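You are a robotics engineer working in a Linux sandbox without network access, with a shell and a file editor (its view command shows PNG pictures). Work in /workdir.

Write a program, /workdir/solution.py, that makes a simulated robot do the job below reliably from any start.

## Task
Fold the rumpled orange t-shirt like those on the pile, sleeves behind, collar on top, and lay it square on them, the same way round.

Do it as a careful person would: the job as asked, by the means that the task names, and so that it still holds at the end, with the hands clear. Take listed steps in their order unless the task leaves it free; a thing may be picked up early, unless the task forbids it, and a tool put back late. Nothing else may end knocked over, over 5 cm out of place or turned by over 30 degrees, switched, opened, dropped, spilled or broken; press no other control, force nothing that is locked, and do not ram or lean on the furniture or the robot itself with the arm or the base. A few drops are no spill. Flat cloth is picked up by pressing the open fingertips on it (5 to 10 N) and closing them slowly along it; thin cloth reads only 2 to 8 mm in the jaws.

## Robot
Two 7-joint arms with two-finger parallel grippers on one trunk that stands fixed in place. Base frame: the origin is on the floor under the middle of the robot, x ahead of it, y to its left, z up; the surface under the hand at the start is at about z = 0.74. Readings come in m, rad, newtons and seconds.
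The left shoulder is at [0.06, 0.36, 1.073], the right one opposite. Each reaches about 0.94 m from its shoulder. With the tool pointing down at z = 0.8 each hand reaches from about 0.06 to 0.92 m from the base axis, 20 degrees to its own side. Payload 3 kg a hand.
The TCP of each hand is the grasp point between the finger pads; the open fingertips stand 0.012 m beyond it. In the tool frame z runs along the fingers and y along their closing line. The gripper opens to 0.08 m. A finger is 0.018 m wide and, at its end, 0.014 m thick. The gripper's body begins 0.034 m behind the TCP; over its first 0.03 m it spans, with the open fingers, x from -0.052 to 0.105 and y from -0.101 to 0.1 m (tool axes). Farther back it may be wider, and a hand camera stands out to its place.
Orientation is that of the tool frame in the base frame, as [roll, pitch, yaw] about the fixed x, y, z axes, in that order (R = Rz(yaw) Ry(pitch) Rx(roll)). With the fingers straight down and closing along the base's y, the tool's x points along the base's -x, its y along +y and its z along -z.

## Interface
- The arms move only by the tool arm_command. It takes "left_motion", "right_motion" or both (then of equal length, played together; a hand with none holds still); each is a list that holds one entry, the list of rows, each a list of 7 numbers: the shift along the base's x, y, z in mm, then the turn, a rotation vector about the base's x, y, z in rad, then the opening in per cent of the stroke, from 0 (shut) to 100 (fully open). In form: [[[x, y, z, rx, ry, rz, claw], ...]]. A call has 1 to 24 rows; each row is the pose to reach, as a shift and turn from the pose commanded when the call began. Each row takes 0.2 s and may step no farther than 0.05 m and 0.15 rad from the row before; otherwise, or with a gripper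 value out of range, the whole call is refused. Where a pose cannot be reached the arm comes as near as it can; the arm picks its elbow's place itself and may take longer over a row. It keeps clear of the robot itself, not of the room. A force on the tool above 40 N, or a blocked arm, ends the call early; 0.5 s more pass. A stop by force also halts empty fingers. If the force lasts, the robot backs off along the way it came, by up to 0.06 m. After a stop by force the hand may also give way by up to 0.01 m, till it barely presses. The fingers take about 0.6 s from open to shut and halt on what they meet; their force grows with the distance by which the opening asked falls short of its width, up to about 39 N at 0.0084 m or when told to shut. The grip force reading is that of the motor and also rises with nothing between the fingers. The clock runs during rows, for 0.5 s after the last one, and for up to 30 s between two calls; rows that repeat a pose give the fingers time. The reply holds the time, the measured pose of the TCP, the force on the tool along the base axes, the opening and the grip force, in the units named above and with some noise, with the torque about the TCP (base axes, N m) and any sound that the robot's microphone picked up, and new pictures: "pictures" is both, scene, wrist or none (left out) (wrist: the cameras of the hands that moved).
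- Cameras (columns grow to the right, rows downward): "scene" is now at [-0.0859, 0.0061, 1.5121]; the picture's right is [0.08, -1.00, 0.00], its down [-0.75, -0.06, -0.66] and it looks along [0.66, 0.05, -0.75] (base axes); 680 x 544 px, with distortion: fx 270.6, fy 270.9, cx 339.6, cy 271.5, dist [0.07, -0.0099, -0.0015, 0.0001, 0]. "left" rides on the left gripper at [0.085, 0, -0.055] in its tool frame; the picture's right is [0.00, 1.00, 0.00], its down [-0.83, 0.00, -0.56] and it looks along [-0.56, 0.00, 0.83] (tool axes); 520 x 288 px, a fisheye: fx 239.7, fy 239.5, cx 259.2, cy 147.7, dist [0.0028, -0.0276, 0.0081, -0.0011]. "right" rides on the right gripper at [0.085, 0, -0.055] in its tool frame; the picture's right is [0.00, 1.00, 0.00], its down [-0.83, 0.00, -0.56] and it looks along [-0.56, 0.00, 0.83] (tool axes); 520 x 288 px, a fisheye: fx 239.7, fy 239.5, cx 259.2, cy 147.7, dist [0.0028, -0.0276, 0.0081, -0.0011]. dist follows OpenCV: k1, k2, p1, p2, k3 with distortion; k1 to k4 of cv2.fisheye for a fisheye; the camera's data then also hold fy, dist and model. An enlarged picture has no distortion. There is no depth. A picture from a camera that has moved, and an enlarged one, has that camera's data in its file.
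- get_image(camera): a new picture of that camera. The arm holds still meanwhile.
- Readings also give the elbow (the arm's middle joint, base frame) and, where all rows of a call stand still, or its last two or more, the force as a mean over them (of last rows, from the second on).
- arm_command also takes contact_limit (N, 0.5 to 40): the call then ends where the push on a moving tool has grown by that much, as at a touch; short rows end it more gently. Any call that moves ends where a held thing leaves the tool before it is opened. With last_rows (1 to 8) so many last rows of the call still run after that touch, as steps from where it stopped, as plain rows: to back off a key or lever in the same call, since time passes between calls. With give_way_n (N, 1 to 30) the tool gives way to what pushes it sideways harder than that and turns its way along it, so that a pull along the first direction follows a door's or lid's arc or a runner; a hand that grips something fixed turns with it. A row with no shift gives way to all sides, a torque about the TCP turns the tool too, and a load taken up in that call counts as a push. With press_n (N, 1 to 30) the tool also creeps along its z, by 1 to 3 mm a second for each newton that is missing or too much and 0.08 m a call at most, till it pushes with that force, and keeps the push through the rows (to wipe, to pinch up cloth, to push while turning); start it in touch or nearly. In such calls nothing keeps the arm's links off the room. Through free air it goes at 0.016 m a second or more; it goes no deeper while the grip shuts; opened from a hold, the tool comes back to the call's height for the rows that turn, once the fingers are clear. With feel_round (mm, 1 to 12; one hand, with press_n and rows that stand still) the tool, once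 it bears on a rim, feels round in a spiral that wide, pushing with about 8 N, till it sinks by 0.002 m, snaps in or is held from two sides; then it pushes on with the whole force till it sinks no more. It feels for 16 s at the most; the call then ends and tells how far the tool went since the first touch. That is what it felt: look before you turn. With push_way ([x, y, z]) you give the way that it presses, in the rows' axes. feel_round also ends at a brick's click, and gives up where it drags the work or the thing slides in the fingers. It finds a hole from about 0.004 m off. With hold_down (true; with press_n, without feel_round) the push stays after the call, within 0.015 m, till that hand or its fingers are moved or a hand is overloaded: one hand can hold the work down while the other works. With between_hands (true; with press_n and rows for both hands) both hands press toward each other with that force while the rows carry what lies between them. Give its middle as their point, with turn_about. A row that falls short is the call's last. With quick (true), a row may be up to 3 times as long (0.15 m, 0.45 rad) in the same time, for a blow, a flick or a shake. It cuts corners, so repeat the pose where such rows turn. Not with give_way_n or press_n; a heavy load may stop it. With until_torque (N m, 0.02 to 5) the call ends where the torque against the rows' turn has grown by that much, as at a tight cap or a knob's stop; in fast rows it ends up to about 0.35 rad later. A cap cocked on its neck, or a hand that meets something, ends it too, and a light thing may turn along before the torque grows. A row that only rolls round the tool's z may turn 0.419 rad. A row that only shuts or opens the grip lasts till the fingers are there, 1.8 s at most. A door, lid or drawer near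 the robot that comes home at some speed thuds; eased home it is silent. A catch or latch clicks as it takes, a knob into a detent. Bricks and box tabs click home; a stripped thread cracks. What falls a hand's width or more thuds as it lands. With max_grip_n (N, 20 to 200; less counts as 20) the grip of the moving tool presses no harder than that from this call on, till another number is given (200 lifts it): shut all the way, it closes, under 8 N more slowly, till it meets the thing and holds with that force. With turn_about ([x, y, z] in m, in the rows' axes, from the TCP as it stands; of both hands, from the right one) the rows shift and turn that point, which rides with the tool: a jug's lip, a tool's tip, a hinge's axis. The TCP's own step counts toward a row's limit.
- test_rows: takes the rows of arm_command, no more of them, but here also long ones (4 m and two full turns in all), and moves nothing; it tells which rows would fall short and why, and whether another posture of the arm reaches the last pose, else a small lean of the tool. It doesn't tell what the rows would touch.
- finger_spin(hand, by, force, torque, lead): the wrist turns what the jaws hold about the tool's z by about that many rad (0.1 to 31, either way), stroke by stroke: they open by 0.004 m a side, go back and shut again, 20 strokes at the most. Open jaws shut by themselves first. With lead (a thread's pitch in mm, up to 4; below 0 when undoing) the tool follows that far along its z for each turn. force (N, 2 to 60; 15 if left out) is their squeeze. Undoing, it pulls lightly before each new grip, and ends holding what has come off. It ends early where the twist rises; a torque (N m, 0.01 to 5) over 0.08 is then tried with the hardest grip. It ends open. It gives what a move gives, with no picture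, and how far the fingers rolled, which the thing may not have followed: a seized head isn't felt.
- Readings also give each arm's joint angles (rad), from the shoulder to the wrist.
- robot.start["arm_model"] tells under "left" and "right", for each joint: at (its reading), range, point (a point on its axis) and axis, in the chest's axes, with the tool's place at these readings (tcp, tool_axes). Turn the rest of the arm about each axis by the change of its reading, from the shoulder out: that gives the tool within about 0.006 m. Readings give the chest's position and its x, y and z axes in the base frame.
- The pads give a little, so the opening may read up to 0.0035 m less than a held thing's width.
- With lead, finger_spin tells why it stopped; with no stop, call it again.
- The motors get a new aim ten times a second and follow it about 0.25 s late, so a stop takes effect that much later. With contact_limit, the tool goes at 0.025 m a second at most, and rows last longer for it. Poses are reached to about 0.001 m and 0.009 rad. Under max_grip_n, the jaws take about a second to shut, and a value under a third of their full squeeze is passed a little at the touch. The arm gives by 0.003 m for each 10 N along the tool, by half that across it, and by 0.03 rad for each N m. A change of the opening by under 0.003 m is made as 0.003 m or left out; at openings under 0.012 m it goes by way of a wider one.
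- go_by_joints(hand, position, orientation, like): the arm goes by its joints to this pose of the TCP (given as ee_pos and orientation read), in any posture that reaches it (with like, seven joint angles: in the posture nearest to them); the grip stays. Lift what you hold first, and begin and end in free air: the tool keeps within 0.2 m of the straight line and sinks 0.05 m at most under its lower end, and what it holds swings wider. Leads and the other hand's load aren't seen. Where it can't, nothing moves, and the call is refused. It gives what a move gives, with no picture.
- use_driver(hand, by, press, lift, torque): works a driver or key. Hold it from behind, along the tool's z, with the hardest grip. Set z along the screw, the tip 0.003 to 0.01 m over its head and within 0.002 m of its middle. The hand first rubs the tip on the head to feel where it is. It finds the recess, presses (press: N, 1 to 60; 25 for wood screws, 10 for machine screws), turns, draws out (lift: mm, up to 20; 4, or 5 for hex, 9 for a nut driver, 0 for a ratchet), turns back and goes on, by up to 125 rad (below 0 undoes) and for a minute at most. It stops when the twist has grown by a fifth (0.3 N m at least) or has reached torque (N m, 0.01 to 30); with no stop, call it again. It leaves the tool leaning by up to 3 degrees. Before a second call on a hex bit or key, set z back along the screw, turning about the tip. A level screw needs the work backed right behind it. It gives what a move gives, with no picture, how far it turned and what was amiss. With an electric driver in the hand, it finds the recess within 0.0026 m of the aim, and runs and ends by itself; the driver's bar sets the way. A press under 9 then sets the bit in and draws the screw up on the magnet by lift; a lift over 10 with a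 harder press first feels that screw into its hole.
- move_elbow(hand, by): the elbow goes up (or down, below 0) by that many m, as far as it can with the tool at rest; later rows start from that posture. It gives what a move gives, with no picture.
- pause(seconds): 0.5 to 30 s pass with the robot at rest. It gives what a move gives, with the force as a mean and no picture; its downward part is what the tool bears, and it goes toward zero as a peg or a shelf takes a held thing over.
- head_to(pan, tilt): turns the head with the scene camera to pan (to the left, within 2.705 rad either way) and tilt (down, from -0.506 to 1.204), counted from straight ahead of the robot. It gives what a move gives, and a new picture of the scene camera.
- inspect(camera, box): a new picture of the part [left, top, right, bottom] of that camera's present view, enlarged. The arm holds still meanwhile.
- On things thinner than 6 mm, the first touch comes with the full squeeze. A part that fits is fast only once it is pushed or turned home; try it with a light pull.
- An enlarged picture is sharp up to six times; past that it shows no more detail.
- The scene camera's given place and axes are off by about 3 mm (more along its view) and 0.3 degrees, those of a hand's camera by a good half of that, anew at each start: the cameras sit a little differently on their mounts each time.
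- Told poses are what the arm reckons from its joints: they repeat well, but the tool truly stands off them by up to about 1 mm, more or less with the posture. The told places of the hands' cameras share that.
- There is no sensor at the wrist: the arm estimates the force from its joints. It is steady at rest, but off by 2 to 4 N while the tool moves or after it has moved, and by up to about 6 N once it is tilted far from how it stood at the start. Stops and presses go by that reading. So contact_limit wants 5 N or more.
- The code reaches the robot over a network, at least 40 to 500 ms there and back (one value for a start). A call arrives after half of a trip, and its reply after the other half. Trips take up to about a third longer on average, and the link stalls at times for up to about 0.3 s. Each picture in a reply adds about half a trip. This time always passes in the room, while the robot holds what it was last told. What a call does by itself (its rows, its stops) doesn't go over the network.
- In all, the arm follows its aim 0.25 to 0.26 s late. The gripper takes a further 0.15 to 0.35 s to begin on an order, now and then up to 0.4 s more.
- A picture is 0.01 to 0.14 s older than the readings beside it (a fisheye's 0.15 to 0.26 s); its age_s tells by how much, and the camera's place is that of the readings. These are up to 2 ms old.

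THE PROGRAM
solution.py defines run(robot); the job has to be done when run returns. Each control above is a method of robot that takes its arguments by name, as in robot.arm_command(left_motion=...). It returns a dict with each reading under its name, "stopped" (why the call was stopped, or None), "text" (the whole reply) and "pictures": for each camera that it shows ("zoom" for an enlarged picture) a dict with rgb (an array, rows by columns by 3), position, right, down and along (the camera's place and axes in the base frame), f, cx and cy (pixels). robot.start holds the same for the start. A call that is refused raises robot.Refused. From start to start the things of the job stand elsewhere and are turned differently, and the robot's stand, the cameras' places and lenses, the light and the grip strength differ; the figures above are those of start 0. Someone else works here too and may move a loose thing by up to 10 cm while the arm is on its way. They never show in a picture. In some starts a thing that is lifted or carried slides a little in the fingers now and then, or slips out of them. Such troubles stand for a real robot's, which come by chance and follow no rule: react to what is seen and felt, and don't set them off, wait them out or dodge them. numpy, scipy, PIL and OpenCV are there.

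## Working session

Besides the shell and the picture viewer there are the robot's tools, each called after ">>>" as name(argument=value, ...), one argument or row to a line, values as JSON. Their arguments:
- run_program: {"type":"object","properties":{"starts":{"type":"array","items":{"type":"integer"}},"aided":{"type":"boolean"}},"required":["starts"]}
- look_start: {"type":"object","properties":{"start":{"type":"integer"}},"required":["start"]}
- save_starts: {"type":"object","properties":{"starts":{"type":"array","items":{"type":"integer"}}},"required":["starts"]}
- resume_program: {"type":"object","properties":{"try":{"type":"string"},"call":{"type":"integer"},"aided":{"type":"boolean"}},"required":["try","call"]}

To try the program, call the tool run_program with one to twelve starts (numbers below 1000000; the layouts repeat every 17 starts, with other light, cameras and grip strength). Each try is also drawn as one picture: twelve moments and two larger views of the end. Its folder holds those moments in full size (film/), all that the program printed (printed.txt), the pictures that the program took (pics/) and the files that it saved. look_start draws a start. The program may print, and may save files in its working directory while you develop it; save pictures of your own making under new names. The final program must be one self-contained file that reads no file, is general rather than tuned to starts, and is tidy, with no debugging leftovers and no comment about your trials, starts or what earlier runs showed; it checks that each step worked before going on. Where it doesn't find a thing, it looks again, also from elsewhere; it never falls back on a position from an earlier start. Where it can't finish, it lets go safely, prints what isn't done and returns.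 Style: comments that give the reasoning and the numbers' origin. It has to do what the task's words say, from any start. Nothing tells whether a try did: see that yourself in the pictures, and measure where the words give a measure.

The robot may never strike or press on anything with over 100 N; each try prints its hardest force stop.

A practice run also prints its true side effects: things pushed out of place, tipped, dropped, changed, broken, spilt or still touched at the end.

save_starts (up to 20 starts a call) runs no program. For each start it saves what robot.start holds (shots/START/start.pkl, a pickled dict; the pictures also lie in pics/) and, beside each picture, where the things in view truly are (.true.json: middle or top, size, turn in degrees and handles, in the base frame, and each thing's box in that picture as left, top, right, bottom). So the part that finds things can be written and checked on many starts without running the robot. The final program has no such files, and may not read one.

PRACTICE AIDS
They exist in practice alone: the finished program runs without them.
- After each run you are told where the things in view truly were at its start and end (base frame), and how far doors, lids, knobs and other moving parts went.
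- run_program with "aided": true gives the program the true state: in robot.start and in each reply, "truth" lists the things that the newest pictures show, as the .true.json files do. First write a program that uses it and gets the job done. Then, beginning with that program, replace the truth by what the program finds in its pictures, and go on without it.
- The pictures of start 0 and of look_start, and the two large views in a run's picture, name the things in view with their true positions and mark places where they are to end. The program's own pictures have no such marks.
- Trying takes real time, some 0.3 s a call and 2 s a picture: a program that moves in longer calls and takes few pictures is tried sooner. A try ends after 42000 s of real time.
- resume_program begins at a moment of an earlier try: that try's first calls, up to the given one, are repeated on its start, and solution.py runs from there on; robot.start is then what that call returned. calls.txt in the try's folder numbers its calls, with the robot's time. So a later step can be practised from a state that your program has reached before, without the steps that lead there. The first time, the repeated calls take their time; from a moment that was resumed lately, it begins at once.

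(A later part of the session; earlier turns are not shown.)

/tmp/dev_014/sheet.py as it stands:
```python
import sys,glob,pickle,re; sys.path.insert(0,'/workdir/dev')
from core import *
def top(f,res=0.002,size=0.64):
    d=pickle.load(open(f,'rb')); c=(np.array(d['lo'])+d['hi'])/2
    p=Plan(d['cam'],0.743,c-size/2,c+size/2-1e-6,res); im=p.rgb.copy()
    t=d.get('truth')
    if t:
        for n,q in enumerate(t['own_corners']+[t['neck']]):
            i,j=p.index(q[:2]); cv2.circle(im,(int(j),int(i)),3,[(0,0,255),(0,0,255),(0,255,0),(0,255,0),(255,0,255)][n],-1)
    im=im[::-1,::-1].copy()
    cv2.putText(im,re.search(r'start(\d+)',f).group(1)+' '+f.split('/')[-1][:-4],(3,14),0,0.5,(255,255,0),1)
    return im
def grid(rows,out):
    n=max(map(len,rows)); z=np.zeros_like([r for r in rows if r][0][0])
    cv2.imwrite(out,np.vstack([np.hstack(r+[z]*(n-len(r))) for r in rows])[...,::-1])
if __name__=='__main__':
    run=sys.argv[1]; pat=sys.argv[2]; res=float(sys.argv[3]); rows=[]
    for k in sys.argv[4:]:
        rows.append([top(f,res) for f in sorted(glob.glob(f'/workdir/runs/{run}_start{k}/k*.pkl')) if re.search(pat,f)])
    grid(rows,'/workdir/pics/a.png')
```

```bash
cd /workdir; cat dev/b_eyes.py; cat dev/show.py dev/sheet.py dev/build.sh
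```

```text
# ---------------------------------------------------------------- pictures

def project(cam, points):
    rel = np.asarray(points, float) - cam["position"]
    depth = np.maximum(rel @ cam["along"], 1e-3)
    x, y = rel @ cam["right"] / depth, rel @ cam["down"] / depth
    k = cam.get("dist")
    if k is not None and cam.get("model") == "fisheye":
        r = np.hypot(x, y) + 1e-9
        t = np.arctan(r)
        grow = t * (1 + k[0] * t**2 + k[1] * t**4 + k[2] * t**6 + k[3] * t**8) / r
        x, y = x * grow, y * grow
    elif k is not None:
        r2 = np.minimum(x * x + y * y, 4.0)
        grow = 1 + k[0] * r2 + k[1] * r2**2 + k[4] * r2**3
        x, y = (x * grow + 2 * k[2] * x * y + k[3] * (r2 + 2 * x * x),
                y * grow + k[2] * (r2 + 2 * y * y) + 2 * k[3] * x * y)
    return np.stack([cam["f"] * x + cam["cx"], cam.get("fy", cam["f"]) * y + cam["cy"]], -1)


class Plan:
    """A picture redrawn as a map of the level plane at z: rows run along x, columns along y."""

    def __init__(self, cam, z, low, high, cell=0.0015):
        self.cam, self.z, self.low, self.cell = cam, z, np.array(low, float), cell
        xs, ys = (np.arange(a, b, cell) for a, b in zip(low, high))
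        self.xy = np.stack(np.meshgrid(xs, ys, indexing="ij"), -1)
        uv = project(cam, np.dstack([self.xy, np.full(self.xy.shape[:2], z)])).astype(np.float32)
        self.seen = ((uv > 1) & (uv < np.array(cam["rgb"].shape[1::-1]) - 2)).all(-1)
        self.rgb = cv2.remap(cam["rgb"], uv[..., 0], uv[..., 1], cv2.INTER_LINEAR)
        # A ratio hardly depends on the light: about 0.35 on the cloth, under 0.08 on table and print.
        soft = cv2.GaussianBlur(self.rgb.astype(np.float32), (0, 0), 0.8)
        self.orange = (soft[..., 0] - soft[..., 1]) / (soft[..., 0] + soft[..., 1] + 12) > 0.17

    def read(self, grid, xy):
        ij = (np.atleast_2d(xy) - self.low) / self.cell
        return ndimage.map_coordinates(np.asarray(grid, np.float32), np.moveaxis(ij, -1, 0), order=1, mode="nearest")

    def inside(self, corners):
        """The cells within the convex hull of these points."""
        hull = cv2.convexHull(np.round((corners - self.low) / self.cell).astype(np.int32)[:, ::-1].copy())
        return cv2.fillConvexPoly(np.zeros(self.orange.shape, np.uint8), hull, 1) > 0

    def shapes(self, within=True):
        """The orange patches of over 40 square cm, largest first."""
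        mask = ndimage.binary_opening(ndimage.binary_fill_holes(self.orange & within))
        labels, count = ndimage.label(mask)
        sizes = np.bincount(labels.ravel())[1:] * self.cell**2
        return [Shape(self, labels == k + 1) for k in np.argsort(-sizes) if sizes[k] > 0.004]


def sampled(line, step=0.008):
    line = np.asarray(line, float)
    run = np.r_[0, np.cumsum(np.linalg.norm(np.diff(line, axis=0), axis=1))]
    spots = np.linspace(0, run[-1], int(run[-1] / step) + 1)
    return np.stack([np.interp(spots, run, line[:, k]) for k in (0, 1)], -1)


def mirrored(half):
    return np.vstack([np.array(half)[::-1] * [-1, 1], half])


# The shirt's cut, measured on it lying flat: u across from its middle, v from the hem to the collar.
NECK_BASE = np.array([0.061, 0.423])
SLEEVE_TIP = np.array([0.257, 0.325])
HEM_CORNER = np.array([0.158, 0.0])
LENGTH = 0.435
SLEEVE_V = 0.305     # the middle of a sleeve's outer edge
PRINT_RADIUS = 0.044
COLLAR = sampled(mirrored([(0, 0.42), (0.018, 0.421), (0.034, 0.425), (0.049, 0.433), NECK_BASE, (0.08, 0.414)]), 0.003)
HEM = sampled(mirrored([HEM_CORNER, (0.16, 0.12)]))
CUT = mirrored([HEM_CORNER, (0.161, 0.25), (0.2, 0.249), SLEEVE_TIP, (0.144, 0.392), (0.049, LENGTH)])
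# Places that must be covered with cloth where that piece of the outline is what it seems.
BELOW_COLLAR = mirrored([(0.03, 0.39), (0.07, 0.38), (0.05, 0.35)])
ABOVE_HEM = mirrored([(0.05, 0.04), (0.12, 0.06), (0.05, 0.14)])


class Spot(NamedTuple):
    """A point on the cloth's edge, and the way from there into the cloth."""
    xy: np.ndarray
    inward: np.ndarray
    pointed: bool = True


class Shape:
    """An outline on a plan, with each place's signed distance from it (below zero inside)."""

    def __init__(self, plan, mask):
        self.plan, self.mask = plan, mask
        self.points = plan.xy[mask]
        self.centre = self.points.mean(0)
        self.area = mask.sum() * plan.cell**2
        rims, _ = cv2.findContours(mask.astype(np.uint8), cv2.RETR_EXTERNAL, cv2.CHAIN_APPROX_NONE)
        rim = plan.low + max(rims, key=len)[:, 0, ::-1] * plan.cell
        self.rim = sampled(ndimage.gaussian_filter1d(np.vstack([rim, rim[:1]]), 1.5, axis=0, mode="wrap"), 0.003)[:-1]
        outside, inside = ndimage.distance_transform_edt(~mask), ndimage.distance_transform_edt(mask)
        self.field = ndimage.gaussian_filter(np.where(mask, 0.5 - inside, outside - 0.5), 0.8) * plan.cell

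    def beyond(self, xy):
        return self.plan.read(self.field, xy)

    def spot(self, xy):
        """The outline's nearest point, facing the cloth within 5 cm of it."""
        edge = self.rim[np.argmin(np.linalg.norm(self.rim - xy, axis=1))]
        return Spot(edge, unit(self.points[np.linalg.norm(self.points - edge, axis=1) < 0.05].mean(0) - edge))

    def tip(self, toward):
        return self.spot(self.rim[np.argmax(self.rim @ toward)])

    def edge(self, frame, side, v):
        """The outline's outermost point at v; side is the sign of u."""
        uv = frame.own(self.rim)
        level = abs(uv[:, 1] - v) < max(0.005, abs(uv[:, 1] - v).min() + 0.001)
        return Spot(frame.place([side * (side * uv[level, 0]).max(), v]), -side * normal(way(frame.angle)), False)

    def print_centre(self):
        """The middle of the pale print, or None. It may run over a fold, so the hull bounds it."""
        plan = self.plan
        depth = ndimage.distance_transform_edt(plan.inside(self.rim)) * plan.cell
        labels, _ = ndimage.label(~plan.orange & (depth > 0.004), np.ones((3, 3)))
        for label in np.argsort(-np.bincount(labels.ravel())[1:])[:4] + 1:
            patch = ndimage.binary_fill_holes(labels == label)
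            border = ndimage.binary_dilation(patch) & ~patch
            # Cloth borders the print nearly all round; bare table in a bay of the outline has an open side.
            if patch.sum() * plan.cell**2 > PRINT_RADIUS**2 and plan.orange[border].mean() > 0.75:
                return plan.xy[patch].mean(0)
        return None

    def box(self):
        """The smallest rectangle round it, as a frame at its middle with v the long way, and its size."""
        centre, size, degrees = cv2.minAreaRect(self.rim.astype(np.float32))
        angle = math.radians(degrees) + (math.pi / 2 if size[1] > size[0] else 0)
        return Frame(np.array(centre), angle), np.sort(size)

    def fill(self):
        """The share of that rectangle which its hull covers."""
        return self.plan.inside(self.rim).sum() * self.plan.cell**2 / np.prod(self.box()[1])

    def matches(self, line, covered, keep=5):
        """The best places of a piece of the cut on this outline, as (mean misfit, frame)."""
        middle = line.mean(0)

        def misfit(places):
            c, s = np.cos(places[..., 2:3]), np.sin(places[..., 2:3])

            def beyond(uv):
                u, v = (uv - middle).T
                return self.beyond(np.stack([places[..., 0:1] + v * c - u * s, places[..., 1:2] + v * s + u * c], -1))
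            return np.concatenate([beyond(line), np.maximum(beyond(covered), 0)], -1)

        # Try one point of the piece on every part of the rim at every turn, then refine the best.
        anchor = line[np.argmin(abs(line[:, 0]))] - middle
        turns = np.arange(0, 2 * math.pi, 0.1)
        spots = self.rim[::2, None] - anchor[0] * normal(way(turns)).T - anchor[1] * way(turns).T
        places = np.dstack([spots, np.broadcast_to(turns, spots.shape[:2])]).reshape(-1, 3)
        cost = np.minimum(np.abs(misfit(places)), 0.02).mean(-1)
        found = []
        for _ in range(keep):
            first = places[np.argmin(cost)]
            cost[(np.linalg.norm(places[:, :2] - first[:2], axis=1) < 0.03) & (abs(wrap(places[:, 2] - first[2])) < 0.4)] = 1
            fit = optimize.least_squares(lambda p: misfit((first + p - 1)[None])[0], np.ones(3), loss="soft_l1",
                                         f_scale=0.003, x_scale=[0.01, 0.01, 0.05], diff_step=5e-4, max_nfev=25)
            best = first + fit.x - 1
            frame = Frame(best[:2], float(wrap(best[2])))
            found.append((float(np.abs(fit.fun).sum() / len(line)), frame._replace(origin=frame.place(-middle))))
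        return sorted(found, key=lambda f: f[0])

    def hem_corners(self):
        """Both corners of the hem, where it lies free with the sides running up from it."""
        misfit, frame = self.matches(HEM, ABOVE_HEM)[0]
        DEV("   hem", round(misfit * 1000, 1))  #DEV
        if misfit > 0.0042:
            return None
        corners = [self.tip(unit(frame.place([side, -1]) - frame.origin)) for side in (1, -1)]
        near = [frame.place(HEM_CORNER * [side, 1]) for side in (1, -1)]
        return [c if dist(c.xy, xy) < 0.03 else self.spot(xy) for c, xy in zip(corners, near)]

    def flat_frame(self):
        """The shirt's frame, where the hem and the collar lie as far apart and as square as they are cut."""
        misfit, hem = self.matches(HEM, ABOVE_HEM)[0]
        for notch, collar in self.matches(COLLAR, BELOW_COLLAR) if misfit < 0.0042 else []:
            neck = collar.place([0, LENGTH])
            u, v = hem.own(neck)
            DEV("   flat", round(misfit * 1000, 1), round(notch * 1000, 1), np.round([u, v, wrap(collar.angle - hem.angle)], 3))  #DEV
            if notch < 0.0033 and abs(u) < 0.03 and -0.008 < v - LENGTH < 0.025 and abs(wrap(collar.angle - hem.angle)) < 0.12:
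                return Frame(hem.origin, heading(neck - hem.origin))
        return None


class Table(NamedTuple):
    near: float
    far: float
    right: float
    left: float

    def room(self, xy):
        """How far points lie within the edges."""
        x, y = np.moveaxis(np.asarray(xy), -1, 0)
        return np.minimum(np.minimum(x - self.near, self.far - x), np.minimum(y - self.right, self.left - y))

    def clears(self, pose):
        """Walls may stand right at the far and left edges: the whole hand keeps 3 cm from them."""
        body = np.vstack([pose.body(), pose.pos])
        return body[:, 0].max() < self.far - 0.03 and body[:, 1].max() < self.left - 0.03


def find_table(cam):
    """The light table top stands square to the robot; its edges are the steepest steps in brightness."""
    plan = Plan(cam, TOLD_TOP, (0.1, -1.0), (1.3, 1.0), 0.004)
    light = plan.rgb[..., 1].astype(float)
    xs, ys = plan.xy[:, 0, 0], plan.xy[0, :, 1]
    # Medians along each edge pass over the arms and the shirts.
    rise = np.median(ndimage.gaussian_filter(light, 1.2, order=(1, 0))[:, abs(ys) < 0.4], axis=1)
    near = xs[np.argmax(np.where(xs < 0.6, rise, 0))]
    far = xs[np.argmin(np.where(xs > near + 0.4, rise, 0))]
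    rise = np.median(ndimage.gaussian_filter(light, 1.2, order=(0, 1))[(xs > near + 0.1) & (xs < far)], axis=0)
    return Table(near, far, ys[np.argmax(np.where(ys < -0.3, rise, 0))], ys[np.argmin(np.where(ys > 0.3, rise, 0))])


class Folded(NamedTuple):
    """A folded shirt: its frame (at its middle, v toward the collar), width and length, and top."""
    frame: Frame
    size: np.ndarray
    top: float
    print_at: np.ndarray
    shape: Shape

    def corners(self, margin=0.0):
        return self.frame.place(mirrored([(1, 1), (1, -1)]) * (self.size / 2 + margin))

    def beyond(self, xy):
        """How far points lie outside its rectangle."""
        return (abs(self.frame.own(xy)) - self.size / 2).max(-1)

    def moved(self, frame):
        return self._replace(frame=frame, print_at=frame.place(self.frame.own(self.print_at)))

    def juts(self):
        """How far the outline sticks out beyond the run of its left, right, collar and fold edges."""
        uv = self.frame.own(self.shape.rim)
        found = []
        for k, sign in ((0, 1), (0, -1), (1, 1), (1, -1)):
            out = sign * uv[:, k]
            along = (out > 0) & (abs(uv[:, 1 - k]) < 0.4 * self.size[1 - k])
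            found.append(out.max() - np.median(out[along]))
        return np.array(found)


class Eyes:
    """The cameras. The scene camera's told place is corrected against a hand's camera."""

    def __init__(self, robot):
        self.robot = robot
        self.offset = np.zeros(3)
        self.scene = None
        self.turn(0.0)

    def turn(self, pan):
        """Looking 50 degrees down, the head has the whole table in view."""
        self.scene = self.robot.head_to(pan=pan, tilt=0.87)["pictures"]["scene"]

    def corrected(self, cam):
        return {**cam, "position": np.asarray(cam["position"]) + self.offset}

    def take(self, camera):
        reply = self.robot.get_image(camera=camera)
        _truth(reply)  #DEV
        cam = reply["pictures"][camera]
        return self.corrected(cam) if camera == "scene" else cam

    def enlarged(self, z, low, high):
        """A plan of this part of the table, from an enlarged scene picture."""
        uv = project(self.corrected(self.scene), [(x, y, z) for x in (low[0], high[0]) for y in (low[1], high[1])])
        limit = np.array(self.scene["rgb"].shape[1::-1]) - 1
        box = np.r_[np.clip(uv.min(0), 0, limit), np.clip(uv.max(0), 0, limit)]
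        reply = self.robot.inspect(camera="scene", box=[int(v) for v in box])
        _truth(reply)  #DEV
        return Plan(self.corrected(reply["pictures"]["zoom"]), z, low, high)


# show.py FOLDER cell_px columns [from]: plans (raw for *_raw) of all kept pictures
import sys; sys.path.insert(0,'/workdir/dev')
from sheet import *
def raw(f,n):
    im=pickle.load(open(f,'rb'))['cam']['rgb']; k=n/max(im.shape[:2]); im=cv2.resize(im,None,fx=k,fy=k,interpolation=cv2.INTER_AREA)
    out=np.zeros((n,n,3),np.uint8); out[:im.shape[0],:im.shape[1]]=im[:n,:n]; cv2.putText(out,f.split('/')[-1][:-4],(3,14),0,0.5,(255,255,0),1); return out
def tile(f,n,size):
    return raw(f,n) if 'raw' in f else top(f,size/n,size,False)
if __name__=='__main__':
    n=int(sys.argv[2]); c=int(sys.argv[3]); size=float(sys.argv[4]) if len(sys.argv)>4 else 0.56
    fs=[f for r in sys.argv[1].split(',') for f in sorted(glob.glob(f'/workdir/runs/{r}*/k*.pkl'))[int(sys.argv[5]) if len(sys.argv)>5 else 0:]]
    ims=[tile(f,n,size) for f in fs]; grid([ims[i:i+c] for i in range(0,len(ims),c)])
    print([(f.split('/')[-1][:3],(pickle.load(open(f,'rb')).get('truth') or {}).get('top_z')) for f in fs])
import sys,glob,pickle,re; sys.path.insert(0,'/workdir/dev')
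from lib import *
def top(f,res=0.002,size=0.64,dots=True):
    d=pickle.load(open(f,'rb')); z=0.743
    if 'lo' in d: c=(np.array(d['lo'])+d['hi'])/2
    else: c=np.array(d['pile'][0][0]); z=0.79
    if 'folded' in f and d.get('truth'): z=0.76 if d['truth']['centre'][2]<0.775 else 0.795
    p=Plan(d['cam'],z,c-size/2,c+size/2-1e-6,res); im=p.rgb.copy()
    t=d.get('truth')
    if t and dots:
        for n,q in enumerate(t['own_corners']+[t['neck']]):
            i,j=(q[:2]-p.low)/res; cv2.circle(im,(int(j),int(i)),2,[(0,0,255),(0,0,255),(0,255,0),(0,255,0),(255,0,255)][n],-1)
    if z>0.77 and d.get('pile'):
        xy,yaw,_=d['pile'][0]; q=Frame(np.array(xy),math.radians(yaw+90)).place(mirrored([(1,1),(1,-1)])*[.189/2,.229/2])
        cv2.polylines(im,[((q-p.low)/res)[:,::-1].astype(np.int32)],True,(0,255,255),1)
    im=im[::-1,::-1].copy()
    cv2.putText(im,re.search(r'start(\d+)',f).group(1)+' '+f.split('/')[-1][:-4],(3,14),0,0.5,(255,255,0),1)
    return im
def grid(rows,out='/workdir/pics/a.png'):
    n=max(map(len,rows)); z=np.zeros_like([r for r in rows if r][0][0])
    cv2.imwrite(out,np.vstack([np.hstack(r+[z]*(n-len(r))) for r in rows])[...,::-1])
def after(run,k,mark):
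    s=open(f'/workdir/runs/{run}_start{k}/full.txt').read()
    return max([int(n) for n in re.findall(r'keep (\d+)',s[:s.index(mark)])]) if mark in s else 99
if __name__=='__main__':
    # sheet.py RUN regex[@MARK] res[,size] starts...
    run=sys.argv[1]; pat,_,mark=sys.argv[2].partition('@'); a=[float(v) for v in sys.argv[3].split(',')]; rows=[]
    for k in sys.argv[4:]:
        n0=after(run,k,mark) if mark else 0
        rows.append([top(f,*a) for f in sorted(glob.glob(f'/workdir/runs/{run}_start{k}/k*.pkl')) if re.search(pat,f) and int(f.split('/')[-1][1:3])>=n0])
    grid(rows)
#!/bin/bash
cd /workdir/dev
cat a_head.py log.py b_eyes.py c_hands.py d_job.py "$@" > ../solution.py
```

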